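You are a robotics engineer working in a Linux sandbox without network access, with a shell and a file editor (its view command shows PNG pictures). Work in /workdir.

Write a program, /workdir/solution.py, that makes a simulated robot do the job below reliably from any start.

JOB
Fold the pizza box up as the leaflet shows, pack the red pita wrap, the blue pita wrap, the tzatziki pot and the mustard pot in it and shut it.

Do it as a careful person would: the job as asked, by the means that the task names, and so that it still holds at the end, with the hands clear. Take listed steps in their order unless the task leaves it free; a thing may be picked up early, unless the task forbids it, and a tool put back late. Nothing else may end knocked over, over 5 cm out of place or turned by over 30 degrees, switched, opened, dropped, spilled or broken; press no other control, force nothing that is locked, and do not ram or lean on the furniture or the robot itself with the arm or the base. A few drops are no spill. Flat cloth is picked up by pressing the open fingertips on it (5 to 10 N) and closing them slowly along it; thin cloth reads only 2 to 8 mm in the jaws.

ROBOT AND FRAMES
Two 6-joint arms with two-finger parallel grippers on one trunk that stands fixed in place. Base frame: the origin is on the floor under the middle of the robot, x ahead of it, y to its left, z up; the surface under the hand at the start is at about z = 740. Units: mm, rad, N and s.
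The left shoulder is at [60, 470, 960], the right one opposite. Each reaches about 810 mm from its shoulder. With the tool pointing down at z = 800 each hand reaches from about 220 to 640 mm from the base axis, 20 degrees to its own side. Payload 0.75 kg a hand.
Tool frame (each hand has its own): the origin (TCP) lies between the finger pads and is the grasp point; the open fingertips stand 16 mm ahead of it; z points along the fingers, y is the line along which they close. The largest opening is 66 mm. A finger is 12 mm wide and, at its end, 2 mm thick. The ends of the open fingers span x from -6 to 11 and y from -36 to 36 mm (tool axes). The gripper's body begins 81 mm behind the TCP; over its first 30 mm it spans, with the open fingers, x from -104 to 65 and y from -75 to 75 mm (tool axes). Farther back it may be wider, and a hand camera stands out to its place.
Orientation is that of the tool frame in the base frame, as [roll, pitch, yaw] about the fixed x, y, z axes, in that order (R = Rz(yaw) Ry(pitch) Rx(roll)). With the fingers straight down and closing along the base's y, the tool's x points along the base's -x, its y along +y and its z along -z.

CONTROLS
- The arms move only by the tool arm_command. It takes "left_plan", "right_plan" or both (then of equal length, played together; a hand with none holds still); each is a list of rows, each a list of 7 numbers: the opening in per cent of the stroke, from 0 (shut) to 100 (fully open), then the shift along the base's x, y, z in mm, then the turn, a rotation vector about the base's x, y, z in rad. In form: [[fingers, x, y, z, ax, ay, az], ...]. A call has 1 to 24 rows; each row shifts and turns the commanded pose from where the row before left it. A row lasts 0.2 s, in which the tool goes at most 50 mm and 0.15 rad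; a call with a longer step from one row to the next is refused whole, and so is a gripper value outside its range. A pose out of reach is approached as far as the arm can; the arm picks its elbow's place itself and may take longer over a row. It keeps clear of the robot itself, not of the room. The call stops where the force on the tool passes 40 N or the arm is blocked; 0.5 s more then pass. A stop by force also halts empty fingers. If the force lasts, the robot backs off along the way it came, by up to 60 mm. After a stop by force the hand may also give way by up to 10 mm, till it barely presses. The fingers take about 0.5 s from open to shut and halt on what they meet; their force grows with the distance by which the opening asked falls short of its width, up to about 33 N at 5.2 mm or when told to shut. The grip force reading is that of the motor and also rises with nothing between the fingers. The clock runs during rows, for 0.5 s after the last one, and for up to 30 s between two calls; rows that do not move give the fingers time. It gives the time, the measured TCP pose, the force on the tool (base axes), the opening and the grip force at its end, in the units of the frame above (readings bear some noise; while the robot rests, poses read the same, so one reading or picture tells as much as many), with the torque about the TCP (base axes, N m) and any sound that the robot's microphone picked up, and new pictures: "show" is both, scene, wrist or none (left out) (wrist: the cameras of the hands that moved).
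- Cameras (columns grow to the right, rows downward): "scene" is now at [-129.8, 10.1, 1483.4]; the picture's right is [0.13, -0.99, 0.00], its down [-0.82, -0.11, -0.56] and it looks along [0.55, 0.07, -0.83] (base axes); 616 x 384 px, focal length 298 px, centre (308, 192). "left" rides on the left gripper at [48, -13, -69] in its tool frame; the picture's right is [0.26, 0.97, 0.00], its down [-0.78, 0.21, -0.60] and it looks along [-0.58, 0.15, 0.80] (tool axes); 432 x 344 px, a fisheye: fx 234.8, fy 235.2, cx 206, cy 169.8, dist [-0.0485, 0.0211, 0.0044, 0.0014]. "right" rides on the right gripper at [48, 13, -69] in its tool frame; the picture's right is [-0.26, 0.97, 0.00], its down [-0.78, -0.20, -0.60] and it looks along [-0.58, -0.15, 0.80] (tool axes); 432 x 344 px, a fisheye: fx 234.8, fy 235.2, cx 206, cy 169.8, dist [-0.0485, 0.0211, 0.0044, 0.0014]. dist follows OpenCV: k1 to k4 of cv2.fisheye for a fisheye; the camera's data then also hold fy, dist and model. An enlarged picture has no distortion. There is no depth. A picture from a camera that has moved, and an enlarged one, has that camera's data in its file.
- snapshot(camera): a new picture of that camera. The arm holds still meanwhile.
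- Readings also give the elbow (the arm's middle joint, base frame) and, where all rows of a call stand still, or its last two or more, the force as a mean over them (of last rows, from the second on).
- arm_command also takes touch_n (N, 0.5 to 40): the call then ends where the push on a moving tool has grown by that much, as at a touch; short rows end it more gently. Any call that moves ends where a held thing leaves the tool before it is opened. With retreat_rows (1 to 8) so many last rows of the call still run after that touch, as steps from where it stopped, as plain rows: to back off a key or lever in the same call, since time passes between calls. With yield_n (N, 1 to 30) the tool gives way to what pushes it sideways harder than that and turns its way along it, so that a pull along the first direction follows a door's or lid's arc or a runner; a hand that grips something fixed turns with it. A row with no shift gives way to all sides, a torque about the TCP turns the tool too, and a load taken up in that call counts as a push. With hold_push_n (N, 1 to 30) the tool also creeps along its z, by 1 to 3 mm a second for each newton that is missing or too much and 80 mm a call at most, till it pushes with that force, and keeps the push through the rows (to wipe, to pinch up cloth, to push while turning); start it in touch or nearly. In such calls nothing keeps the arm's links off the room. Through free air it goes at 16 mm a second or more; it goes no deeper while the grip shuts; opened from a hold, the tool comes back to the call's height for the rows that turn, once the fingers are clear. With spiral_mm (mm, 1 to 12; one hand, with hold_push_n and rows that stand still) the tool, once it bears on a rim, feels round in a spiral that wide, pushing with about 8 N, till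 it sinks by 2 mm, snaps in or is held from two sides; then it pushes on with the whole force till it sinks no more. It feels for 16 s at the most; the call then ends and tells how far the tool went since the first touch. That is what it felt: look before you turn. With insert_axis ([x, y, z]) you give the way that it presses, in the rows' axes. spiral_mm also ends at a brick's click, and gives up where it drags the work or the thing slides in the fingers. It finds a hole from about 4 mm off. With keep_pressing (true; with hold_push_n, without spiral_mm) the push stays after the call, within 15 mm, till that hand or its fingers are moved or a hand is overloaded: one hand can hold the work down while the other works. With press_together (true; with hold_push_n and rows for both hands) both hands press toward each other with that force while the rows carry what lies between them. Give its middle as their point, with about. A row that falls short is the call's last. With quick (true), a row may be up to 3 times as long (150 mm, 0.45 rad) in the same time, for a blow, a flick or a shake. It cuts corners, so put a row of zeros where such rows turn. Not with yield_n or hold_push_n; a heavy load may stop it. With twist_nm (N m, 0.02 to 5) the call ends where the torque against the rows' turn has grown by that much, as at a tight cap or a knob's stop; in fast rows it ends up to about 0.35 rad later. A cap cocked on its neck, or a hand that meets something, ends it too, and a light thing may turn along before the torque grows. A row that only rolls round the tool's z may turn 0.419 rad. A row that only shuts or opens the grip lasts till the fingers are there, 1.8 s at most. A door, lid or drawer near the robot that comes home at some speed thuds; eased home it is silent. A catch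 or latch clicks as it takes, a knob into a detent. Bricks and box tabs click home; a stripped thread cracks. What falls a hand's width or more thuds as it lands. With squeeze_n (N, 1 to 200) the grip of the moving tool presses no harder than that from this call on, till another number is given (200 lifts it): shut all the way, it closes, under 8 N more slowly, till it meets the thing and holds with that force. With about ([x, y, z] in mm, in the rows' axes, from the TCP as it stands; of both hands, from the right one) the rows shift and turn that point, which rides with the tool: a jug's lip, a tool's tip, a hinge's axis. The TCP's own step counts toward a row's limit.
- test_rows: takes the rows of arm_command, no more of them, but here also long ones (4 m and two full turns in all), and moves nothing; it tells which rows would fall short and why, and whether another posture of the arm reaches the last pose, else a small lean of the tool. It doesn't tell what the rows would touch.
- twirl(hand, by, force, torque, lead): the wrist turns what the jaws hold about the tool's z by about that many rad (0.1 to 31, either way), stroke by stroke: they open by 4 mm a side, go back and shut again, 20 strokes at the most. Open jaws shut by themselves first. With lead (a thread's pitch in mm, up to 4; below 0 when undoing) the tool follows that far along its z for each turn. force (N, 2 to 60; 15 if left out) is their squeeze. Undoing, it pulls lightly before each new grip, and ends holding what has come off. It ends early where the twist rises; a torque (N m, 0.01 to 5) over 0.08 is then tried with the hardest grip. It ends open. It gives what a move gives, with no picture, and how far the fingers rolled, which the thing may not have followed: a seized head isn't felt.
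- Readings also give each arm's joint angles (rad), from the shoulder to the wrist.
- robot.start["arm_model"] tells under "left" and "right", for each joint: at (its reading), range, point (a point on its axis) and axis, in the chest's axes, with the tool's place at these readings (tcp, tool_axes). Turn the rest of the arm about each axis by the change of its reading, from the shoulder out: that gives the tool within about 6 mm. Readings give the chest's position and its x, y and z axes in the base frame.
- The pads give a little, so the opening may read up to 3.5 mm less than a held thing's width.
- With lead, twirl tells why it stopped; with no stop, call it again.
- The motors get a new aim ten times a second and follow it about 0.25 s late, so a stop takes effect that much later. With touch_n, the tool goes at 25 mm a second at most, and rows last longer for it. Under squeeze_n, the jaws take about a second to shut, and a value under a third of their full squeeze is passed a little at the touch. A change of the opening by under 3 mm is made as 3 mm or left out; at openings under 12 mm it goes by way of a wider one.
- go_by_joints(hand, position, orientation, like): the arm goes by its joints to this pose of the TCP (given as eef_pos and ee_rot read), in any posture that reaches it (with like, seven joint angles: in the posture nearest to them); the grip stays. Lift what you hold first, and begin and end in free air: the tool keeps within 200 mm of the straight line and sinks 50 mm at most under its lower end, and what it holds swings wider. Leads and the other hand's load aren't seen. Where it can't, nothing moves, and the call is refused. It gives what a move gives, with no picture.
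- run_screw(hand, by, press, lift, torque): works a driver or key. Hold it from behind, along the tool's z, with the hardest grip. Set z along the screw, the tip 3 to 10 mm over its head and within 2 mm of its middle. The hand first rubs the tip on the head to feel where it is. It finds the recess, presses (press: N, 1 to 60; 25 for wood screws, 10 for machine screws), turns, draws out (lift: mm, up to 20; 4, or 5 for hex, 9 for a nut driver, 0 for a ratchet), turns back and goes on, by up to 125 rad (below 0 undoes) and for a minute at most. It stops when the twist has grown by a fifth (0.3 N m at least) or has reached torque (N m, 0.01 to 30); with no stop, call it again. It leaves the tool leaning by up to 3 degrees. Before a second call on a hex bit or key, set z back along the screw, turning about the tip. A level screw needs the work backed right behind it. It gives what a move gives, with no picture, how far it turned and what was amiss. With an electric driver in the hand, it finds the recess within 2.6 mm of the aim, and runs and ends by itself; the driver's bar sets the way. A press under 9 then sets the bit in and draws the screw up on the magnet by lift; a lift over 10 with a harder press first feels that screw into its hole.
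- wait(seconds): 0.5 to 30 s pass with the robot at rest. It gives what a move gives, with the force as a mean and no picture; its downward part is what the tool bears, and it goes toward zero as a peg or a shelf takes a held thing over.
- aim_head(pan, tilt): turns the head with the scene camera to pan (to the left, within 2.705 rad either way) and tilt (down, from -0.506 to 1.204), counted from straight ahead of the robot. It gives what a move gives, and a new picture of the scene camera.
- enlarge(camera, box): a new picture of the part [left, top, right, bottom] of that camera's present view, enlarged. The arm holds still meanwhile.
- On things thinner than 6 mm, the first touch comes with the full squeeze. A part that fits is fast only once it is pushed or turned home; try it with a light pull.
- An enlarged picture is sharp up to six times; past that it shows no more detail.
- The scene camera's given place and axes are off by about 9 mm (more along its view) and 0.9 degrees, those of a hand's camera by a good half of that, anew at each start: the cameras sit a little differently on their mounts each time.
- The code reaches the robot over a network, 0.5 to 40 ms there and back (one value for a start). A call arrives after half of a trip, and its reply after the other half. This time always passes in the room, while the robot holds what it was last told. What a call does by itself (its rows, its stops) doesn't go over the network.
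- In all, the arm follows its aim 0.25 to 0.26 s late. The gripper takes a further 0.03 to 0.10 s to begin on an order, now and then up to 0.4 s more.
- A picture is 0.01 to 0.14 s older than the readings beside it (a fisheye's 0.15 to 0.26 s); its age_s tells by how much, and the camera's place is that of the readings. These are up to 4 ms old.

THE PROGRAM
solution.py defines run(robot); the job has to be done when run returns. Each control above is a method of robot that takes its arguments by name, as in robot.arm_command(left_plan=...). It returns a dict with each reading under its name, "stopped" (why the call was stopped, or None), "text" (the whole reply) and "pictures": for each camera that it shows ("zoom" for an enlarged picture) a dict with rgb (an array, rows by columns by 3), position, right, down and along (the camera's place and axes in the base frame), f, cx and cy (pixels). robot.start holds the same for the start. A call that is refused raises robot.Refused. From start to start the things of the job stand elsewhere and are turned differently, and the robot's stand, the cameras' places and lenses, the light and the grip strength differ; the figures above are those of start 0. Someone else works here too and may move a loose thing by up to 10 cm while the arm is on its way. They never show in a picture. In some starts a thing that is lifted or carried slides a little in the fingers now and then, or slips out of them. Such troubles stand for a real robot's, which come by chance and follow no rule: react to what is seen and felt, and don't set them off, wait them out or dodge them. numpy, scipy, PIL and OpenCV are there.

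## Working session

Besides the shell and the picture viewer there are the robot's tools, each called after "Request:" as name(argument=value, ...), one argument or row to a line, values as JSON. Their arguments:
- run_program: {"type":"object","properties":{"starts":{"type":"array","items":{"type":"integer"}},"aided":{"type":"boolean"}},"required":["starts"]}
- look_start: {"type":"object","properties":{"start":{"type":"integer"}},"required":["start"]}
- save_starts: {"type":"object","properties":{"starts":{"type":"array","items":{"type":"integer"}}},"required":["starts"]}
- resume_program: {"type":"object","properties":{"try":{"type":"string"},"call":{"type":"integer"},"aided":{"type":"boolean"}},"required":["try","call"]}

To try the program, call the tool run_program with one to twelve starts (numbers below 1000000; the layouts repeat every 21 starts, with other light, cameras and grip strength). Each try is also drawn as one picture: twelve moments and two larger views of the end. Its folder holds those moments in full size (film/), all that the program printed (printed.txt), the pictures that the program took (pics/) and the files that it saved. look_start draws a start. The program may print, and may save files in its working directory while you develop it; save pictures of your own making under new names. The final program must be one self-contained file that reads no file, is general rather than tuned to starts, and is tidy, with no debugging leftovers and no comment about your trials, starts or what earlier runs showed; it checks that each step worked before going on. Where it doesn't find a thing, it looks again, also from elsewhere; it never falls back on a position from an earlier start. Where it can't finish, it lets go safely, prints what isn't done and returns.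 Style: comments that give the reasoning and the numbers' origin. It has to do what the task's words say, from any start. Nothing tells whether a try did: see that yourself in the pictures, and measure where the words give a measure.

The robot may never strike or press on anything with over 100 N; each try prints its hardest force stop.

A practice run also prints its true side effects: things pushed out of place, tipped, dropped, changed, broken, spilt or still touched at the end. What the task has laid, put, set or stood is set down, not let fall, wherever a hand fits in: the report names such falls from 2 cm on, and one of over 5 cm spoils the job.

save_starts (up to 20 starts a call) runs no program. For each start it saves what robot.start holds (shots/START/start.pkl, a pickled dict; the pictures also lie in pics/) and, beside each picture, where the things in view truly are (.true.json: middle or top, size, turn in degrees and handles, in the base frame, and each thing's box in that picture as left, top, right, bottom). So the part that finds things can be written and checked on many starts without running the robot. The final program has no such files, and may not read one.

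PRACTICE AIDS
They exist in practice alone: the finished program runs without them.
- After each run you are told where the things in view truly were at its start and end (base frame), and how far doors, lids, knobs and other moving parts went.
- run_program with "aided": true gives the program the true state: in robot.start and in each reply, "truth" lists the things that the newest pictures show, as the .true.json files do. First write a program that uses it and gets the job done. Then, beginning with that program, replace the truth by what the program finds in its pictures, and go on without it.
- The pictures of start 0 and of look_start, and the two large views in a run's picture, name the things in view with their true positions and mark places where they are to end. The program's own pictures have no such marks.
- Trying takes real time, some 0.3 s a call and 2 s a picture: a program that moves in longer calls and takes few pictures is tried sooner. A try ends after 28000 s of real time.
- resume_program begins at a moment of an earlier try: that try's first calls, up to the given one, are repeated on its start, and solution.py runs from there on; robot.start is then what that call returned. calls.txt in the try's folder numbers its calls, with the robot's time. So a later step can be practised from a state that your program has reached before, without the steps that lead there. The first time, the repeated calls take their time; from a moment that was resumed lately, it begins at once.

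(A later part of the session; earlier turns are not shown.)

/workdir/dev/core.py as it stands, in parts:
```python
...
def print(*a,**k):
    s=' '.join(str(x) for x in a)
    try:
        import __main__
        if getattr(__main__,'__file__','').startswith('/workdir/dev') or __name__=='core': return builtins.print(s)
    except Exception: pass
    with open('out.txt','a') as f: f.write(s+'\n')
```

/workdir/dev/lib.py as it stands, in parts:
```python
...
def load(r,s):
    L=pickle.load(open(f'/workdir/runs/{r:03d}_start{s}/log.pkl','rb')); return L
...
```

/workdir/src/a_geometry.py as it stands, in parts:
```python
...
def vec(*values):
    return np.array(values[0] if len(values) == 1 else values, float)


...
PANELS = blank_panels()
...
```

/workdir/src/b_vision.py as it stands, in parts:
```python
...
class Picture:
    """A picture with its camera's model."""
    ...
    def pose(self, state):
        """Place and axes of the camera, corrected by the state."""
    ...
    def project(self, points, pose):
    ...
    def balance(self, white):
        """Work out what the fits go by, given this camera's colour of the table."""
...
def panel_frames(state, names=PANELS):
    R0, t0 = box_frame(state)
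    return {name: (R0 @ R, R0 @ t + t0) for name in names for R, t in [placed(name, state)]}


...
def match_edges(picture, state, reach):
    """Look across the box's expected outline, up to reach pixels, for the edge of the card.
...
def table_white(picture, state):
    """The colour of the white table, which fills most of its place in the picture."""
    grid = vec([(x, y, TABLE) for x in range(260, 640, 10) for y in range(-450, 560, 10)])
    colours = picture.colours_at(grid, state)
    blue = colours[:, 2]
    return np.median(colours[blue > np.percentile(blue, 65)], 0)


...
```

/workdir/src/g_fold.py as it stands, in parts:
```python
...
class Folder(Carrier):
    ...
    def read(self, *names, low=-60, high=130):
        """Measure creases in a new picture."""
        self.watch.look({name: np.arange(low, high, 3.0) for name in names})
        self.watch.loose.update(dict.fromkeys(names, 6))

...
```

```bash
cd /workdir && cat src/b_vision.py src/b_wares.py
```

```text
# ------------------------------------------------------------------------------ seeing
#
# All that is estimated lives in one dictionary, the state: the box's x, y and yaw, the angle
# of each crease, the error of each camera's mount and the offset of each joint's reading.

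MOUNT = {camera: [(camera, 'mount', i) for i in range(6)] for camera in ('scene', *SIDE)}
OFFSET = {hand: [(hand, 'joint', i) for i in range(6)] for hand in SIDE}
CARD_COLOUR = vec(0.77, 0.64, 0.49)     # of the card, with the white table as 1


def values(state, keys):
    return vec([state.get(key, 0.0) for key in keys])


def sample(image, uv):
    return map_coordinates(image, [uv[..., 1], uv[..., 0]], order=1, mode='nearest')


class Picture:
    """A picture with its camera's model."""

    def __init__(self, camera, data, reply=None):
        self.camera, self.data = camera, data
        self.position = vec(data['position'])
        self.axes = vec(data['right'], data['down'], data['along']).T
        self.size = vec(data['rgb'].shape[1::-1])
        if camera in SIDE:
            p, R = read_pose(reply, camera)
            self.joints = inverse(camera, p, R)
            self.position, self.axes = R.T @ (self.position - p), R.T @ self.axes

    def pose(self, state):
        """Place and axes of the camera, corrected by the state."""
        p, R = self.position, self.axes
        if self.camera in SIDE:
            tcp, hand = forward(self.camera, self.joints + values(state, OFFSET[self.camera]))
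            p, R = tcp + hand @ p, hand @ R
        error = values(state, MOUNT[self.camera])
        return p + R @ error[:3], R @ rot(error[3:])

    def project(self, points, pose):
        c, d = self.data, (points - pose[0]) @ pose[1]
        if c.get('model') == 'fisheye':
            r = np.hypot(d[..., 0], d[..., 1]) + 1e-9
            angle = np.minimum(np.arctan2(r, d[..., 2]), 1.7)
            scale = angle * np.polyval([*c['dist'][::-1], 1], angle ** 2) / r
        else:
            scale = 1 / d[..., 2]
        return d[..., :2] * scale[..., None] * (c['f'], c.get('fy', c['f'])) + (c['cx'], c['cy'])

    def shows(self, uv, margin=4):
        return ((uv > margin) & (uv < self.size - 1 - margin)).all(-1)

    def colours_at(self, points, state):
        uv = self.project(points, self.pose(state))
        u, v = uv[self.shows(uv)].astype(int).T
        return self.data['rgb'][v, u].astype(float)

    def balance(self, white):
        """Work out what the fits go by, given this camera's colour of the table."""
        self.rgb = cv2.GaussianBlur(self.data['rgb'] / white, (0, 0), 0.7).astype(np.float32)
        r, g, b = np.moveaxis(self.rgb, 2, 0)
        light = self.rgb.mean(2)
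        # Red less blue blurs linearly, so it places edges; its share of the light is the same
        # in the shade, so it tells card from table.
        self.brown = (r - b) / (CARD_COLOUR[0] - CARD_COLOUR[2])
        share = (r - b) / (r + b + 0.03)
        self.card = np.clip((share - 0.11) / 0.08, 0, 1)
        # Nothing can be said of what lies behind the robot. It is as black as a deep shadow,
        # but reaches into the picture from outside.
        black = (light < 0.13) | ((light < 0.27) & (share < 0.15))
        black = cv2.morphologyEx(black.astype(np.uint8), cv2.MORPH_OPEN, np.ones((4, 4)))
        _, parts = cv2.connectedComponents(np.pad(cv2.dilate(black, np.ones((7, 7))), 1, constant_values=1))
        self.hidden = (parts[1:-1, 1:-1] == parts[0, 0]).astype(np.float32)
        # The flutes make a cut edge look dashed, also in front of other card.
        log = np.log(light + 0.05)
        self.dashes = cv2.GaussianBlur(np.abs(log - cv2.medianBlur(log, 5)), (0, 0), 1)
        return self


def panel_frames(state, names=PANELS):
    R0, t0 = box_frame(state)
    return {name: (R0 @ R, R0 @ t + t0) for name in names for R, t in [placed(name, state)]}


def faces(state, eye):
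    """For each panel, the rim of the face that is turned to the eye: flat, and in the base frame."""
    found = {}
    for name, (R, t) in panel_frames(state).items():
        flat = RIMS[name][0] + UP * CARD * ((eye - t) @ R[:, 2] > CARD / 2)
        found[name] = flat, flat @ R.T + t, R
    return found


def filled(polygons, size):
    mask = np.zeros((int(size[1]), int(size[0])), np.uint8)
    for polygon in polygons:
        cv2.fillPoly(mask, [np.round(np.clip(polygon, -2000, 3000) * 16).astype(np.int32)], 1, shift=4)
    return mask


def silhouette(picture, state):
    pose = picture.pose(state)
    return filled([picture.project(face[1], pose) for face in faces(state, pose[0]).values()], picture.size)


def match_edges(picture, state, reach):
    """Look across the box's expected outline, up to reach pixels, for the edge of the card.
    Gives (panel, flat points, pixels found, their normals) per panel, and the number sought."""
    pose = picture.pose(state)
    mask = silhouette(picture, state).astype(np.float32)
    steps = np.arange(-reach - 2, reach + 2.1, 0.5)
    matches, sought = [], 0
    for name, (flat, points, R) in faces(state, pose[0]).items():
        uv = picture.project(points, pose)
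        along = picture.project(points + RIMS[name][1] @ R.T, pose) - uv
        normal = np.c_[along[:, 1], -along[:, 0]] / (norm(along, axis=1)[:, None] + 1e-9)
        normal *= np.sign((pose[0] - points[0]) @ R[:, 2])
        keep = RIMS[name][2] & picture.shows(uv) & (sample(picture.hidden, uv) == 0)
        keep &= (sample(mask, uv + 2.5 * normal) == 0) & (sample(mask, uv + 5 * normal) == 0)
        if not keep.any():
            continue
        flat, uv, normal = flat[keep], uv[keep], normal[keep]
        line = uv[:, None] + steps[:, None] * normal[:, None]
        brown = sample(picture.brown, line)
        drop = np.zeros_like(brown)
        drop[:, 3:-3] = brown[:, :-6] - brown[:, 6:]
        drop[(sample(picture.hidden, line) > 0) | (sample(picture.card, line + 4.5 * normal[:, None]) > 0.7)] = 0
        best = np.clip((drop * (1 - 0.4 * (steps / reach) ** 2)).argmax(1), 1, len(steps) - 2)
        a, b, c = (drop[np.arange(len(best)), best + k] for k in (-1, 0, 1))
        offset = steps[best] + 0.5 * np.clip(0.5 * (a - c) / (a - 2 * b + c - 1e-9), -1, 1)
        good = (b > 0.15) & (a > 0) & (c > 0)
        matches.append((name, flat[good], (uv + offset[:, None] * normal)[good], normal[good]))
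        sought += len(uv)
    return matches, sought


def misfit(picture, matches, state, frames):
    """How many pixels each matched point of the outline lies off the edge found for it. High
    points count less, as the cameras are calibrated on the table's top."""
    if not matches:
        return np.zeros(0)
    points = np.vstack([flat @ frames[name][0].T + frames[name][1] for name, flat, _, _ in matches])
    found, normal = (np.vstack([match[k] for match in matches]) for k in (2, 3))
    return ((picture.project(points, picture.pose(state)) - found) * normal).sum(1) / np.hypot(1, (points[:, 2] - TABLE) / 60)


def fit(pictures, state, spread, reaches):
    """Adjust the entries of the state that spread names, each within about that much, till the
    box's outline lies on its edges in the pictures. The search narrows through reaches.
    Gives the new state and, per picture, the share of the outline in view that fits."""
    keys, sigma = list(spread), vec(list(spread.values()))
    start, x = values(state, keys), np.zeros(len(spread))

    def at(x):
        return {**state, **dict(zip(keys, start + sigma * x))}

    def misfits(x):
        trial = at(x)
        frames = panel_frames(trial)
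        return [misfit(picture, matches, trial, frames) for picture, (matches, _) in zip(pictures, matched)]

    for reach in reaches:
        matched = [match_edges(picture, at(x), reach) for picture in pictures]
        r = np.concatenate(misfits(x))
        J = np.stack([np.concatenate(misfits(x + 1e-3 * e)) - r for e in np.eye(len(x))], 1) / 1e-3
        noise, step = max(0.5, reach / 5), np.zeros(len(x))
        for _ in range(6):
            # Cauchy weights drop false matches; about six neighbours share one error.
            weight = 1 / (noise ** 2 + (r + J @ step) ** 2) / 6
            step = -np.linalg.solve(J.T @ (J * weight[:, None]) + np.eye(len(x)), J.T @ (weight * r) + x)
        x += step
    return at(x), [(np.abs(r) < 1.5).sum() / max(sought, 20) for r, (_, sought) in zip(misfits(x), matched)]


def crease_angle(picture, state, name, candidates):
    """Of the candidate angles for a crease, the one that best explains the picture."""
    evidence = (2 * picture.card - 1) * (1 - picture.hidden)
    dashes = np.minimum(picture.dashes, 0.12) * (1 - picture.hidden)
    pose, panel = picture.pose(state), PANELS.get(name)

    def score(angle):
        trial = {**state, name: angle}
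        total = (evidence * silhouette(picture, trial)).sum()
        if panel:
            R, t = panel_frames(trial, [name])[name]
            cut = RIMS[name][0][(RIMS[name][0] - panel.hinge) @ panel.out > 8] + UP * CARD / 2
            total += DASH_WEIGHT * sample(dashes, picture.project(cut @ R.T + t, pose)).sum()
        return total

    return float(max(candidates, key=score))


DASH_WEIGHT = 150

# The table's top as a map of MAP_STEP mm a cell, rows along x and columns along y.
MAP_CORNER, MAP_STEP, MAP_SIZE = vec(90, -660), 3.0, (460, 240)


def table_map(picture, image, state, height=0):
    y, x = np.meshgrid(*(np.arange(n) for n in MAP_SIZE))
    cells = np.dstack([MAP_CORNER + MAP_STEP * np.dstack([x, y]), np.full(x.shape, TABLE + height)])
    uv = picture.project(cells, picture.pose(state)).astype(np.float32)
    return cv2.remap(image, uv[..., 0], uv[..., 1], cv2.INTER_LINEAR)


def search_box(picture, state, yaws):
    """Find the box, folded as the state says, anywhere on the table: card within its outline
    and none in a band around it."""
    evidence = table_map(picture, (2 * picture.card - 1) * (1 - picture.hidden), state)
    evidence = cv2.copyMakeBorder(evidence, *[160] * 4, cv2.BORDER_CONSTANT)
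    eye, best = picture.pose(state)[0], (-np.inf,)
    for yaw in yaws:
        trial = {**state, 'yaw': yaw}
        shadows = [eye + (p - eye) * ((TABLE - eye[2]) / (p[:, 2:] - eye[2])) for _, p, _ in faces(trial, eye).values()]
        shape = filled([(p[:, 1::-1] - (state['y'], state['x'])) / MAP_STEP + 160 for p in shadows], (321, 321))
        template = 2.0 * shape - cv2.dilate(shape, np.ones((15, 15)))
        _, score, _, cell = cv2.minMaxLoc(cv2.matchTemplate(evidence, template.astype(np.float32), cv2.TM_CCORR))
        best = max(best, (score, *(MAP_CORNER + MAP_STEP * vec(cell[::-1])), yaw))
    return {**state, **dict(zip(('x', 'y', 'yaw'), best[1:]))}


def table_white(picture, state):
    """The colour of the white table, which fills most of its place in the picture."""
    grid = vec([(x, y, TABLE) for x in range(260, 640, 10) for y in range(-450, 560, 10)])
    colours = picture.colours_at(grid, state)
    blue = colours[:, 2]
    return np.median(colours[blue > np.percentile(blue, 65)], 0)


def hand_white(pictures, state):
    """A hand camera's colour of the table, from that of the card, which fills most of its view."""
    R, origin = box_frame(state)
    grid = vec([(x, y, CARD) for x in range(-90, 91, 10) for y in range(-330, 170, 10)]) @ R.T + origin
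    colours = np.vstack([picture.colours_at(grid, state) for picture in pictures])
    return np.median(colours[colours[:, 0] > np.percentile(colours[:, 0], 45)], 0) / CARD_COLOUR


def calibrate(scene, views, state):
    """Fit the mounts of all cameras and the offsets of all joints to pictures of the flat blank.
    The spreads are the errors that the robot's description gives."""
    spread = {'x': 20, 'y': 20, 'yaw': 2}
    spread.update(zip(MOUNT['scene'], [8] * 3 + [rad(0.8)] * 3))
    for hand in SIDE:
        spread.update(zip(MOUNT[hand], [4] * 3 + [rad(0.4)] * 3))
        spread.update(zip(OFFSET[hand], rad(vec(0.8, 0.8, 0.8, 2.5, 2, 2))))
    return fit(scene + views, state, spread, (45, 45, 35, 25, 16, 10, 6, 4, 3, 3))


# ------------------------------------------------------------------------------ wraps and pots

def hoops(sizes):
    """Points round a thing: for each (height, half width, half height), an ellipse about z."""
    a = np.linspace(0, 2 * np.pi, 24, endpoint=False)
    return np.vstack([np.c_[u * np.cos(a), v * np.sin(a), h + 0 * a] for h, u, v in sizes])


# The coloured part of each kind of thing, about the middle of its underside. A wrap is
# 136 x 44 x 34 and lies along x, where 28 mm of bread stick out of its paper; a pot tapers
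# from its lid, 55 across and 32 high.
WRAP = hoops([(-68, 8, 6), (-58, 18, 14), (25, 22, 17), (39, 22, 17)])[:, [2, 0, 1]] + UP * 17
WRAP = WRAP[(WRAP[:, 0] < 39) | (WRAP[:, 2] > 12)]      # the bread hides the rest of the paper's rim
POT = hoops([(0, 20, 20), (28, 27.5, 27.5), (32, 27.5, 27.5)])
BREAD = vec(54, 0, 25)

# Each thing's shape, and a test of its colour on how much red outweighs green and green blue.
Thing = namedtuple('Thing', 'shape colour')
THINGS = {
    'red pita wrap': Thing(WRAP, lambda rg, gb: (rg > 0.19) & (gb < 0.1)),
    'blue pita wrap': Thing(WRAP, lambda rg, gb: (rg + gb < -0.085) & (gb < -0.03)),
    'tzatziki pot': Thing(POT, lambda rg, gb: (rg < -0.08) & (gb > 0.03)),
    'mustard pot': Thing(POT, lambda rg, gb: (gb > 0.19) & (rg < 0.45 * gb))}


def put_at(points, place):
    """Points of a thing that stands on the table at place = (x, y, yaw), in the base frame."""
    return points @ turn(UP, place[2]).T + (place[0], place[1], TABLE)


def hues(picture):
    r, g, b = np.moveaxis(picture.rgb, 2, 0) + 0.02
    return (r - g) / (r + g), (g - b) / (g + b)


def spot_thing(picture, state, name):
    """Rough (x, y) of the largest patch of a thing's colour on the table, or None."""
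    coloured = THINGS[name].colour(*hues(picture)) & (picture.rgb.max(2) > 0.12)
    patch = (table_map(picture, coloured.astype(np.float32), state, 24) > 0.5) & (table_map(picture, np.ones(coloured.shape), state, 24) > 0)
    x, y = (MAP_CORNER + MAP_STEP * np.dstack(np.indices(patch.shape))).transpose(2, 0, 1)
    patch &= ON_TABLE(x, y)
    # The closing joins the squares of a wrap's paper.
    count, labels = cv2.connectedComponents(cv2.morphologyEx(patch.astype(np.uint8), cv2.MORPH_CLOSE, np.ones((5, 5))))
    areas = np.bincount(labels[patch], minlength=count + 1) * MAP_STEP ** 2
    if areas.max() < 400:
        return None
    largest = labels == areas.argmax()
    return vec(x[largest].mean(), y[largest].mean())


def ON_TABLE(x, y):
    return (x > 170) & (x < 790) & (y > -620) & (y < 690)


def fit_thing(picture, state, name, near):
    """Place of a thing that stands about at near: where its shape reaches as far in every
    direction of the picture as its colour does. Also gives the share of directions that fit."""
    shape, pose = THINGS[name].shape, picture.pose(state)
    middle = vec(*near[:2], TABLE + 20)
    scale = norm(picture.project(middle + pose[1][:, 0], pose) - picture.project(middle, pose))    # pixels a mm
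    rg, gb = hues(picture)
    coloured = (THINGS[name].colour(rg, gb) & (picture.rgb.max(2) > 0.1)).astype(np.uint8)
    coloured = cv2.morphologyEx(coloured, cv2.MORPH_OPEN, np.ones((3, 3)))
    _, labels = cv2.connectedComponents(cv2.dilate(coloured, np.ones((int(3 * scale) + 1,) * 2)))
    around = filled([picture.project(hoops([(0, 45, 45)]) + middle, pose)], picture.size)
    votes = np.bincount(labels[(around & coloured) > 0], minlength=1)
    if votes.max() < 200 * scale ** 2:
        return None, 0
    compass = hoops([(0, 1, 1)])[:, :2].T
    seen = (np.argwhere((labels == votes.argmax()) & (coloured > 0))[:, ::-1] @ compass).max(0)

    def errors(place):
        return ((picture.project(put_at(shape, place), pose) @ compass).max(0) - seen) / scale

    def cost(result):
        # Of the two ways round that a wrap may lie, the right one has brown bread at its end.
        bread = sample(rg + gb, picture.project(put_at(BREAD[None], result.x), pose))[0]
        return result.cost - 150 * np.clip(bread, 0, 0.3)

    tries = [least_squares(errors, (*near[:2], yaw), loss='soft_l1', f_scale=2, diff_step=1e-3, max_nfev=30)
             for yaw in (range(15, 360, 45) if shape is WRAP else [15])]
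    best = min(tries, key=cost)
    return best.x, (np.abs(best.fun) < 4).mean()


def to_cells(points):
    """Column and row in the table's map."""
    return ((points[:, :2] - MAP_CORNER) / MAP_STEP)[:, ::-1]


def distances(mask):
    """For each cell of a map, how many mm it lies inside the mask."""
    return cv2.distanceTransform(np.pad(mask.astype(np.uint8), 1), cv2.DIST_L2, 5)[1:-1, 1:-1] * MAP_STEP


def least(table, name, place):
    """The least value of a map under a thing."""
    return sample(table, to_cells(put_at(whole(name), place))).min()


def table_top(picture, state):
    """Map of the table: the hull of what is neither coloured nor dark."""
    bare = (np.abs(sum(hues(picture))) < 0.06) & (picture.rgb.mean(2) > 0.3)
    bare = cv2.morphologyEx(table_map(picture, bare.astype(np.uint8), state), cv2.MORPH_OPEN, np.ones((15, 15)))
    return filled([cv2.convexHull(cv2.findNonZero(bare))[:, 0]], MAP_SIZE)
```

```bash
cd /workdir && ls dev runs | tr '\n' ' ' && cat dev/mk.sh dev/o.sh dev/last.sh && sed -n 1,60p dev/calls.py
```

```text
dev: an1.py box.py cal.pkl cal1.py calls.py carve.py coll.py core.py e1.py e10.py e2.py e3.py e4.py e5.py e6.py e7.py e8.py e9.py err.py f1.py fit0.py fr.py fr2.py fr3.py id1.py id2.py id3.py j.py last.sh lay.pkl lay.py lf.py lib.py mk.sh mock.py mock2.py mockall.sh mont.py montage.py o.sh old_pry.py rect.py refit.py region.py res.sh see.py stiff.py t1.py tp.py vox.npz  runs: 003_start4 004_start4 005_start17 005_start25 005_start4 006_start4 007_start4 008_start4 009_start13 010_start4 011_start4 012_start4 013_start4 014_start4 015_start4 016_start4 017_start4 018_start4 019_start4 020_start4 021_start4 022_start4 023_start4 024_start4 025_start4 026_start4 027_start4 028_start4 029_start17 029_start30 029_start4 030_start4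 031_start4 032_start4 033_start4 034_start4 035_start4 036_start4 037_start4 038_start4 039_start4 040_start4 041_start4 042_start4 043_start4 044_start4 045_start4 046_start4 047_start4 048_start4 049_start4 050_start4 051_start4 052_start4 053_start4 054_start4 055_start4 056_start4 057_start4 058_start4 059_start4 060_start0 060_start1 060_start12 060_start14 060_start17 060_start18 060_start19 060_start2 060_start28 060_start3 060_start8 060_start9 061_start0 061_start13 061_start18 061_start4 062_start0 062_start18 063_start0 064_start0 #!/bin/bash
# development build: the source parts, the debug hooks and optional lines of python
cd /workdir/src; cat [a-h]_*.py z_debug.py > ../solution.py; for l in "$@"; do echo "$l" >> ../solution.py; done; python3 -m py_compile ../solution.py
#!/bin/bash
# o.sh run start [grep pattern] [from] [to]
f=/workdir/runs/$(printf %03d $1)_start$2/out.txt
awk -v a=${4:-0} -v b=${5:-99999} '{n=substr($1,2)+0; if(n>=a && n<=b) print}' $f | grep -E -e "${3:-.}" | sed -E 's/ [0-9]+s / /; s/ +/ /g; s/\[ /[/g; s/ \]/]/g; s/\.( |\])/\1/g; s/ pita wrap| pot//g; s/array//g' | cut -c1-210
#!/bin/bash
ls -d /workdir/runs/*/ | sort | tail -1 | sed 's:/$::'
"""calls.py run start from to hand : tip in the box frame (state at first call), gap, force, truth angles"""
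exec(open('/workdir/dev/lib.py').read())
np.set_printoptions(precision=1,suppress=True,linewidth=200)
r,s,a,b=map(int,sys.argv[1:5]); H=sys.argv[5:] or ['left']
L=pickle.load(open(f'/workdir/runs/{r:03d}_start{s}/log.pkl','rb')); st=L[a-1]['state']; BR,O=box_frame(st); print('box',vec(st['x'],st['y'],st['yaw']))
for i in range(a,min(b,len(L))+1):
    e=L[i-1]; R=e['r']; o=f"#{i} {e['name'][:5]}"
    if e['name'] in('arm_command','wait'):
      for h in H:
        p,M=forward(h,inverse(h,*read_pose(R,h))+values(st,OFFSET[h])); A=e['aim'][h]
        o+=f" tip{(p+M@TIP-O)@BR} lag{(A[0]-p)@BR} g={R[h+'_finger_gap']}/{A[2]:.0f} F{vec(R[h+'_wrist_force'])@BR}"
    for x in R.get('truth') or []:
        if 'now' in x and abs(x['now'])>4 and ('ear' not in x['name'] or os.environ.get('EAR')): o+=f" {short(tname(x['name']))}={x['now']:.0f}"
        if x['name']=='pizza box': o+=f" box{x['centre']}t{x['tilt']}"
    print(' '.join((o+f" {R.get('heard') or ''} {(R.get('stopped') or '')[:60]}").split()))
```

```bash
cd /workdir && for d in runs/06[3-9]*; do echo == $d; tail -n 22 $d/out.txt | cut -c1-260; done
```

```text
== runs/063_start0
#604 968s pry near wing wrist=[-5.6  0.5 -0.1] q=0.6 zo=1.5 zi=4.1 out=8.5 7.8/-0.2 1.1/0.4 -1.4/0.6 | seat d=12 g=49.5 -0.0/-0.1 [22: g=36.0 d=1]
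#607 974s  look! [393.   98.8   9.9] q=0.84  Nwing=0
#609 979s  look [392.   98.   10.3] q=0.83  Nwing=2/20
#621 993s    0 g=50.8 grip=10.1 o=2.5 i=-0.2 d=13.2 F=[-6.7 -3.3 24. ] a=24.1
#622 994s    1 g=50.5 grip=9.8 o=5.0 i=-0.3 d=13.5 F=[-7.1 -4.4 24.4] a=28.3
#623 996s    2 g=40.6 grip=14.4 o=7.0 i=-0.2 d=4.4 F=[-13.6  -5.6  24.5] a=31.9
#624 996s    3 g=38.0 grip=14.3 o=8.8 i=0.2 d=2.0 F=[-13.6  -6.8  24.6] a=34.7
#625 997s    4 g=35.0 grip=17.6 o=10.1 i=0.0 d=-0.7 F=[-12.8  -6.2  25.8] a=36.7
#626 998s    5 g=34.6 grip=16.2 o=12.1 i=0.2 d=-0.9 F=[-12.7  -6.1  24.2] a=39.9
#627 999s    6 g=34.6 grip=16.3 o=13.4 i=0.1 d=-0.7 F=[-11.4  -4.4  22.8] a=42.4
#628 1000s    7 g=34.6 grip=15.9 o=15.5 i=0.4 d=-0.7 F=[-13.9  -6.6  24.1] a=45.7
#629 1000s    8 g=34.6 grip=15.0 o=16.8 i=0.3 d=-0.6 F=[-12.9  -6.2  22.3] a=48.3
#632 1003s STOP stopped in row 6 (right hand): the force on the tool passed its limit at 40 N (the readings are from after the stop); the commanded pose is now the me
#632 1003s SETBACK lift the near wing stopped in row 6 (right hand): the force on the tool passed its limit at 40 N (the readings are from after the stop); the commanded pose is now the measured one
#634 1010s == lift the near wing
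#636 1014s  look [392.   98.   10.3] q=0.51 [17.  -9.  -3.7] Bwall=0/30 Nwing=2/24
#638 1014s  look [381.  102.   18.3] q=0.51 [ 6.  -5.   4.3] Bwall=0/30 Nwing=2/24
#638 1014s SETBACK lift the near wing the box is not to be seen as expected
#639 1019s == lift the near wing
#641 1023s  look [381.  102.   18.3] q=0.48 [  1.  -21.    5.3] Bwall=0/30 Nwing=2/24
#643 1023s  look [387.  120.   18.3] q=0.47 [ 7.  -4.   5.3] Bwall=0/30 Nwing=2/24
#643 1023s SETBACK lift the near wing the box is not to be seen as expected
== runs/064_start0
#606 977s SETBACK lift the near wing the near wing stands at only 15 degrees
#608 978s == lift the near wing
#610 983s  look [393.5  97.    9.6] q=0.92 
#623 998s    0 g=50.5 grip=15.4 o=2.4 i=0.0 d=13.1 F=[-12.9  -4.5  21.8] a=26.7
#624 999s    1 g=50.2 grip=14.4 o=4.7 i=0.1 d=13.0 F=[-12.6  -5.4  21.6] a=30.5
#625 1000s    2 g=49.5 grip=11.7 o=7.0 i=-0.0 d=13.0 F=[-13.3  -6.4  22.2] a=34.8
#626 1000s    3 g=48.5 grip=13.3 o=9.3 i=0.0 d=12.9 F=[-12.8  -4.6  23.9] a=38.9
#627 1002s    4 g=44.2 grip=12.4 o=11.5 i=0.1 d=8.8 F=[-14.   -6.2  22.7] a=42.9
#628 1003s    5 g=42.9 grip=12.8 o=13.3 i=0.3 d=7.9 F=[-14.3  -5.9  23.9] a=46.0
#629 1004s    6 g=38.9 grip=12.4 o=14.5 i=0.2 d=3.9 F=[-15.4  -7.8  25.3] a=48.5
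#630 1005s    7 g=34.6 grip=12.3 o=15.1 i=0.4 d=0.2 F=[-17.6  -5.4  23.4] a=49.5
#631 1006s    8 g=34.3 grip=11.7 o=16.6 i=0.6 d=0.5 F=[-18.4  -7.1  23.8] a=52.1
#634 1010s pry near wing wrist=[-2.   0.4 -0.1] q=0.9 zo=1.6 zi=4.2 out=7.3 6.0/-0.4 -1.3/0.5 -1.3/0.5 | seat d=14 g=51.8 -0.4/-0.3 [22: g=34.0 d=1]
#637 1016s  look! [388.8  99.9  11.4] q=0.88  Nwing=20/28
#637 1016s == lift the far wing
#637 1016s SETBACK lift the far wing the right hand cannot pass that high
#639 1022s == lift the far wing
#639 1022s SETBACK lift the far wing the right hand cannot pass that high
#640 1023s == lift the far wing
#640 1023s SETBACK lift the far wing the right hand cannot pass that high
#641 1024s == lift the far wing
#641 1024s SETBACK lift the far wing the right hand cannot pass that high
```

```bash
cd /workdir && head -n 32 runs/064_start0/out.txt | cut -c1-220; echo; cat dev/old_pry.py | head -90
```

```text
#522 864s == lift the near wing
#525 872s landed ('right', array([2.9, 2.6, 0.3]))
#536 884s    0 g=51.8 grip=16.0 o=2.6 i=0.0 d=15.4 F=[-14.   -4.5  23.1] a=3.9
#537 884s    1 g=51.5 grip=15.4 o=4.5 i=-0.5 d=15.4 F=[-14.2  -5.3  22.8] a=7.4
#538 885s    2 g=51.5 grip=15.4 o=7.3 i=0.0 d=15.7 F=[-14.2  -3.4  22.4] a=10.8
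#539 886s    3 g=51.2 grip=14.0 o=10.0 i=-0.1 d=15.6 F=[-14.6  -5.6  23.4] a=14.9
#540 887s    4 g=50.8 grip=13.6 o=12.5 i=0.0 d=15.5 F=[-14.5  -6.2  21.7] a=18.4
#541 887s    5 g=50.5 grip=12.3 o=14.8 i=0.0 d=15.8 F=[-13.4  -4.7  21.9] a=22.0
#542 888s    6 g=50.2 grip=15.2 o=17.5 i=0.3 d=15.7 F=[-14.5  -4.9  21.7] a=25.8
#543 889s    7 g=50.2 grip=13.7 o=19.4 i=0.3 d=15.7 F=[-13.3  -3.1  21.5] a=28.8
#544 890s    8 g=49.5 grip=13.6 o=21.7 i=0.5 d=15.6 F=[-12.9  -3.   21.6] a=32.5
#547 895s pry near wing wrist=[-0.4  1.9  0.3] q=1.0 zo=1.4 zi=4.2 out=7.8 2.8/-0.1 2.5/-0.1 -1.8/0.3 | seat d=15 g=51.8 -0.1/-0.3 [22: g=28.7 d=12]
#550 901s  look! [407.9  87.2   3.5] q=0.92  Nwing=0/11
#564 921s    0 g=52.1 grip=15.8 o=2.3 i=-0.1 d=14.6 F=[-10.9  -4.   22.1] a=14.8
#565 922s    1 g=51.8 grip=14.9 o=4.7 i=0.0 d=14.6 F=[-12.4  -4.4  22. ] a=18.3
#566 923s    2 g=51.5 grip=14.1 o=7.2 i=0.0 d=14.6 F=[-12.6  -5.   22.8] a=22.0
#567 923s    3 g=51.2 grip=12.3 o=9.7 i=0.1 d=14.5 F=[-10.6  -3.7  20.9] a=25.9
#568 925s    4 g=50.5 grip=14.0 o=12.3 i=0.3 d=14.0 F=[-10.3  -3.2  20. ] a=29.6
#569 925s    5 g=50.2 grip=13.1 o=14.5 i=0.2 d=14.3 F=[-11.6  -3.3  21.5] a=33.3
#570 927s    6 g=45.9 grip=12.2 o=16.3 i=0.5 d=10.0 F=[-13.9  -4.4  22.4] a=36.1
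#571 927s    7 g=43.2 grip=12.6 o=17.3 i=0.3 d=7.4 F=[-14.4  -3.8  23.2] a=38.0
#572 929s    8 g=38.0 grip=12.1 o=18.0 i=0.6 d=3.2 F=[-14.6  -5.2  23.4] a=39.2
#575 932s pry near wing wrist=[-4.6  0.9  0. ] q=0.8 zo=1.4 zi=4.1 out=6.5 6.2/-0.1 6.1/-0.1 -0.6/0.8 | seat d=14 g=52.5 -0.1/0.1 [22: g=37.6 d=3]
#578 938s  look! [398.8  93.6   7.4] q=0.91  Nwing=9/17
#592 958s    0 g=52.1 grip=15.3 o=2.2 i=-0.3 d=14.4 F=[-15.1  -6.3  22.7] a=21.3
#593 959s    1 g=52.1 grip=14.2 o=4.6 i=-0.1 d=14.6 F=[-14.4  -7.3  24.8] a=24.9
#594 960s    2 g=51.5 grip=13.4 o=7.1 i=-0.2 d=14.4 F=[-12.   -5.7  22.8] a=29.1
#595 961s    3 g=50.8 grip=15.8 o=9.9 i=0.0 d=14.6 F=[-13.5  -7.6  23. ] a=33.6
#596 962s    4 g=50.5 grip=14.2 o=12.1 i=0.1 d=14.5 F=[-12.6  -4.2  21. ] a=37.0
#597 963s    5 g=47.5 grip=13.0 o=14.4 i=0.2 d=12.0 F=[-12.6  -3.6  21.8] a=40.9
#598 964s    6 g=43.2 grip=12.8 o=15.9 i=0.5 d=7.9 F=[-16.9  -6.3  24.1] a=43.7
#599 965s    7 g=41.9 grip=12.9 o=17.2 i=0.3 d=6.9 F=[-15.6  -6.4  22.8] a=46.0

    def pry(s,h,H,o,L,flip,name,Fr=4,N=23,d=10,hold=3):
        """H on the hinge line at table height; flip=+1: tool y points outward"""
        g=s.g; G=L+d; wide=min(66,G+9); gap=lambda:g.r[h+'_finger_gap']; z0=2.4; log=name+':'
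        def P(phi,gp,z=0,F=0,grip=None,Fr=0):
            phi=rad(phi); e=o*np.cos(phi)+UPV*np.sin(phi); R=frame(o*np.sin(phi)-UPV*np.cos(phi),y=flip*e)
            return s.W(H-o*d+UPV*(z+z0),R,gp/.66 if grip is None else grip,-UPV*F-o*Fr,pt=A(2,-flip*gp/2,16))
        tip=lambda k:s.tip(h,A(2,k*flip*gap()/2,16))-H
        th=lambda:g.truth[name]['now'] if g.truth[name]['t']>=g.r['time_s']-.5 else -99
        s.travel(**{h:P(-6,wide,9)})
        g.move(step=3,**{h:[P(-6,wide,3.4,0),P(-6,wide,3.4,12)]}); zo=tip(1)[2]
        g.move(step=3,turn=.03,**{h:[P(-2.5,wide,0,12),P(1,wide,0,12),P(1,wide,0,12)]}); zi=tip(-1)[2]; z0=zi
        f0=deg(np.arcsin((zo-zi)/gap()))+.5; log+=f' zo={zo:.1f} zi={zi:.1f}'
        shut=(G-22)/.66; level=0
        for k in range(4):
            S,a=((13,26),(7,38))[level]
            g.move(step=3,turn=.06,**{h:[P(f0,wide,0,12),P(f0,wide,0,N)]})
            g.move(step=5,squeeze_n=S,**{h:[P(f0,wide-3,0,N,shut),P(f0,G,0,N,shut,Fr/2)]+[P(f0,G,0,N,shut,Fr)]*(3+4*level)}); log+=f' | seat d={-tip(-1)@o:.0f} g={gap()}'
            g.move(turn=.07,show='wrist',**{h:[P(f,G-level*f/6,0,N,shut,Fr) for f in f0+(a-f0)*np.linspace(0,1,24)[1:]**1.4]}); log+=f' [{a}: {th():.0f} g={gap()} d={-tip(-1)@o:.0f} F={np.linalg.norm(g.force(h)):.0f}]'
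            ok=gap()>G-20
            if ok: s.wait(hold)
            level+=ok
            g.move(show='wrist',**{h:[P(a,gp,0,12) for gp in [*np.arange(gap()+4,wide-2,5),wide]]}); log+=f' rest {th():.0f}'
            if level>1: break
        g.move(show='wrist',squeeze_n=200,**{h:[P(a,66,0,0),P(a,66,10,0),P(a*.6,66,50,0)]}); print(log,th(),g.truth['pizza box']['centre'])
        return ok
```

```bash
cd /workdir && for d in runs/06[012]*; do echo $d $(stat -c %y $d/out.txt | cut -c12-19) $(ls -tr --time-style=full-iso -l $d/pics 2>/dev/null | sed -n '2p;$p' | awk '{print substr($7,1,8)}') $(tail -n 1 $d/out.txt | cut -c1-12); done; nproc; dev/o.sh 62 0 '==|pry|stroke' | cut -c1-200
```

```text
runs/060_start0 02:26:03 00:00:00 00:00:00 #94 118s lo
runs/060_start1 02:24:28 00:00:00 00:00:00 #6 4s look
runs/060_start12 02:26:24 00:00:00 00:00:00 #93 116s lo
runs/060_start14 02:25:46 00:00:00 00:00:00 #94 119s lo
runs/060_start17 02:24:06 00:00:00 00:00:00 #6 4s look
runs/060_start18 02:25:57 00:00:00 00:00:00 #97 139s lo
runs/060_start19 02:26:23 00:00:00 00:00:00 #94 115s lo
runs/060_start2 02:24:06 00:00:00 00:00:00 #6 4s look
runs/060_start28 02:26:25 00:00:00 00:00:00 #94 118s lo
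runs/060_start3 02:26:04 00:00:00 00:00:00 #94 117s lo
runs/060_start8 02:24:29 00:00:00 00:00:00 #6 5s look
runs/060_start9 02:24:51 00:00:00 00:00:00 #6 4s look
runs/061_start0 02:57:01 00:00:00 00:00:00 #696 1033s S
runs/061_start13 02:53:09 00:00:00 00:00:00 #475 800s SE
runs/061_start18 02:56:59 00:00:00 00:00:00 #716 1085s S
runs/061_start4 02:56:11 00:00:00 00:00:00 #675 1044s S
runs/062_start0 04:07:46 00:00:00 00:00:00 #590 986s SE
runs/062_start18 04:03:07 00:00:00 00:00:00 #389 706s SE
2
#0 == look the blank over
#92 == make room
#150 == make room
#169 == lift the near side
#193 pry near side wrist=[0.9 1.1 -0.1] q=1.0 zo=0.4 zi=3.0 out=7.2 6.7/-0.3 5.2/-0.0 -5.3/0.5 | seat d=16 g=58.7 -0.2/0.1 [22: g=56.8 d=16] | seat d=16 g=57.4 [38: g=51.2 d=16]
#196 == lift the far side
#224 pry far side wrist=[-0.5 -0.6 0.2] q=1.0 zo=0.1 zi=2.6 out=5.8 0.8/-0.1 0.7/0.1 0.6/0.1 | seat d=10 g=57.8 0.2/0.4 0.3/0.4 0.3/0.4 0.3/0.4 [22: g=55.4 d=10] | seat d=8 g=47.2 [38: g=45.5 d=8]
#227 == fold the near side
#241 stroke near side short=0.4 F=19 Nside=158
#246 == fold the far side
#256 stroke far side short=-2.4 F=30 Fside=160
#261 == fold the near front ear
#298 == fold the far front ear
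#311 == fold the near back ear
#332 == fold the far back ear
#353 == lift the front wall
#376 pry wall top wrist=[0.8 -0.1 0.1] q=1.0 zo=0.1 zi=2.6 out=6.7 6.9/-0.1 -1.6/0.2 -1.6/0.2 | seat d=8 g=61.1 -0.0/0.1 [22: g=56.1 d=5] | seat d=4 g=54.1 [38: g=52.1 d=4]
#401 pry wall top wrist=[1.4 -0.1 0.1] q=1.0 zo=0.2 zi=2.6 out=8.0 4.7/-0.1 1.4/-0.2 -2.3/-0.2 | seat d=10 g=61.4 -0.1/0.2 [22: g=53.8 d=4] | seat d=3 g=51.5 [38: g=50.2 d=4]
#404 == raise the front wall
#456 == roll the front wall over
#479 == latch the tabs
#485 == fold the back wall
#522 == lift the near wing
#536 pry near wing wrist=[-0.3 1 0.3] q=1.0 zo=1.5 zi=4.2 out=8.3 4.3/-0.2 3.9/-0.1 -1.8/0.0 | seat d=14 g=51.2 -0.1/-0.0 [22: g=29.7 d=12]
#554 pry near wing wrist=[-5.1 0.2 -0.2] q=0.6 zo=1.3 zi=4.3 out=8.3 5.2/0.3 1.7/0.3 -0.1/0.1 | seat d=12 g=48.8 0.1/-0.1 [22: g=29.7 d=11]
#571 pry near wing wrist=[-4.8 -0.8 -0] q=0.7 zo=1.3 zi=4.4 out=7.6 7.0/0.1 1.0/0.2 -0.8/0.3 | seat d=10 g=48.2 -0.1/-0.3 [22: g=29.4 d=8]
#576 == lift the near wing
#581 == lift the near wing
#586 == lift the near wing
```

```bash
cd /workdir && cat dev/lib.py | cut -c1-200 | head -50; cat > /tmp/w.py <<'E'
exec(open('/workdir/dev/lib.py').read())
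np.set_printoptions(precision=1,suppress=True,linewidth=200)
for r,s in [(60,0),(60,12),(60,14),(60,18),(60,19),(60,28),(60,3),(61,4),(61,13)]:
    L=pickle.load(open(f'/workdir/runs/{r:03d}_start{s}/log.pkl','rb'))
    idx=[i for i,e in enumerate(L) if e['name']=='enlarge']
    sv=[i for i in idx if i>60][0]
    st=L[sv+1]['state']
    head=[e for e in L if e['name']=='aim_head'][0]['r']['pictures']['scene']
    white=table_white(Picture('scene',head),st)
    p=Picture('scene',L[sv]['r']['pictures']['zoom']).balance(white)
    m,_=match_edges(p,st,5); fr=panel_frames(st); pose=p.pose(st)
    o=f'{r} {s} {vec(st["x"],st["y"],st["yaw"])} '
    for name,flat,found,normal in m:
        if name in('near wing','far wing','near side','far side','lid flap','inner wall'):
            P=PANELS[name]; d=(flat-P.hinge)@P.out; k=d>d.max()-3.2 if len(d) else d>0
            if k.sum()<3: continue
            pts=flat[k]@fr[name][0].T+fr[name][1]; uv=p.project(pts,pose); uv1=p.project(pts+fr[name][0]@P.out,pose)
            o+=f' {name}={np.median(((found[k]-uv)*normal[k]).sum(1)/((uv1-uv)*normal[k]).sum(1)):.1f}'
    print(o)
E
python3 /tmp/w.py
```

```text
import pickle,json,glob,sys,time,os
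for _f in ('a_geometry','b_vision','b_wares'): exec(open(f'/workdir/src/{_f}.py').read())
np.set_printoptions(precision=2,suppress=True,linewidth=200)
def overlay(pic,st,col=(0,0,255)):
    im=pic.data['rgb'].copy(); pose=pic.pose(st)
    for n,(f,p,R) in faces(st,pose[0]).items():
        cv2.polylines(im,[np.round(np.clip(pic.project(p,pose),-2000,3000)*16).astype(np.int32)],True,col,1,cv2.LINE_AA,4)
    return im
def montage(ims,cols,f='/workdir/v/a.png'):
    from PIL import Image
    ims=[np.dstack([i]*3) if i.ndim==2 else i for i in ims]; ims=[i if i.dtype==np.uint8 else (np.clip(i,0,1)*255).astype('u1') for i in ims]
    w=max(i.shape[1] for i in ims); h=max(i.shape[0] for i in ims); M=np.zeros((h*((len(ims)+cols-1)//cols),w*cols,3),'u1')
    for i,im in enumerate(ims): M[h*(i//cols):h*(i//cols)+im.shape[0],w*(i%cols):w*(i%cols)+im.shape[1]]=im
    Image.fromarray(M).save(f)
LAY=pickle.load(open('/workdir/dev/lay.pkl','rb'))
def tname(n):
    return n.replace('pizza box ','').replace('left','far').replace('right','near').replace('lid wing','wing')
def short(n): return ''.join(w[0] for w in n.split()[:-1]).upper()+n.split()[-1]
def load(r,s):
    L=pickle.load(open(f'/workdir/runs/{r:03d}_start{s}/log.pkl','rb')); return L
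def pic_at(r,s,n,L=None):
    L=L or load(r,s); M=pickle.load(open(f'/workdir/runs/{r:03d}_start{s}/marks.pkl','rb'))
    k=max(k for k in M if k!='scene'); w=pickle.loads(M[k])[4]
    e=L[n-1]; c,d=next(iter(e['r']['pictures'].items())); rep=next(x['r'] for x in L[n-1::-1] if x and 'left_eef_pos' in x['r']) if c not in('zoom','scene') else None
    P=Picture('scene' if c in('zoom','scene') else c,d,rep).balance(w['white'] if rep is None else w['hand_white'][c])
    T={tname(x['name']):x for x in e['r'].get('truth') or []}
    return P,dict(e['state']),T
60 0 [408.3  89.4 -37.3]  inner wall=0.2 far side=-0.2 far wing=0.3 near side=0.1
60 12 [438.5  41.5   2.9]  inner wall=-0.1 lid flap=-0.1 far side=-0.1 far wing=1.8 near side=-0.0 near wing=1.6
60 14 [437.1 115.9 -21.4]  inner wall=0.0 lid flap=0.1 far side=-0.3 far wing=0.5 near side=0.2
60 18 [405.9  48.5 -18.5]  inner wall=-0.0 lid flap=0.1 far side=-0.2 far wing=0.7 near side=0.1
60 19 [434.  199.6 -27.4]  inner wall=0.2 lid flap=0.2 far side=-0.5 far wing=0.6 near side=0.1 near wing=2.5
60 28 [433.2 205.    0.1]  inner wall=0.1 lid flap=-0.1 far side=-0.2 far wing=1.6 near side=0.0 near wing=1.7
60 3 [416.9 186.   10.7]  inner wall=0.0 lid flap=-0.0 far side=-0.1 far wing=1.4 near side=-0.1 near wing=1.7
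61 4 [421.1 134.7  -0.1]  inner wall=0.1 lid flap=0.0 far side=-0.2 far wing=1.5 near side=-0.1 near wing=1.7
61 13 [451.5 228.2 -18.1]  inner wall=0.1 lid flap=0.2 far side=-0.3 far wing=1.0 near side=-0.1 near wing=1.9
```

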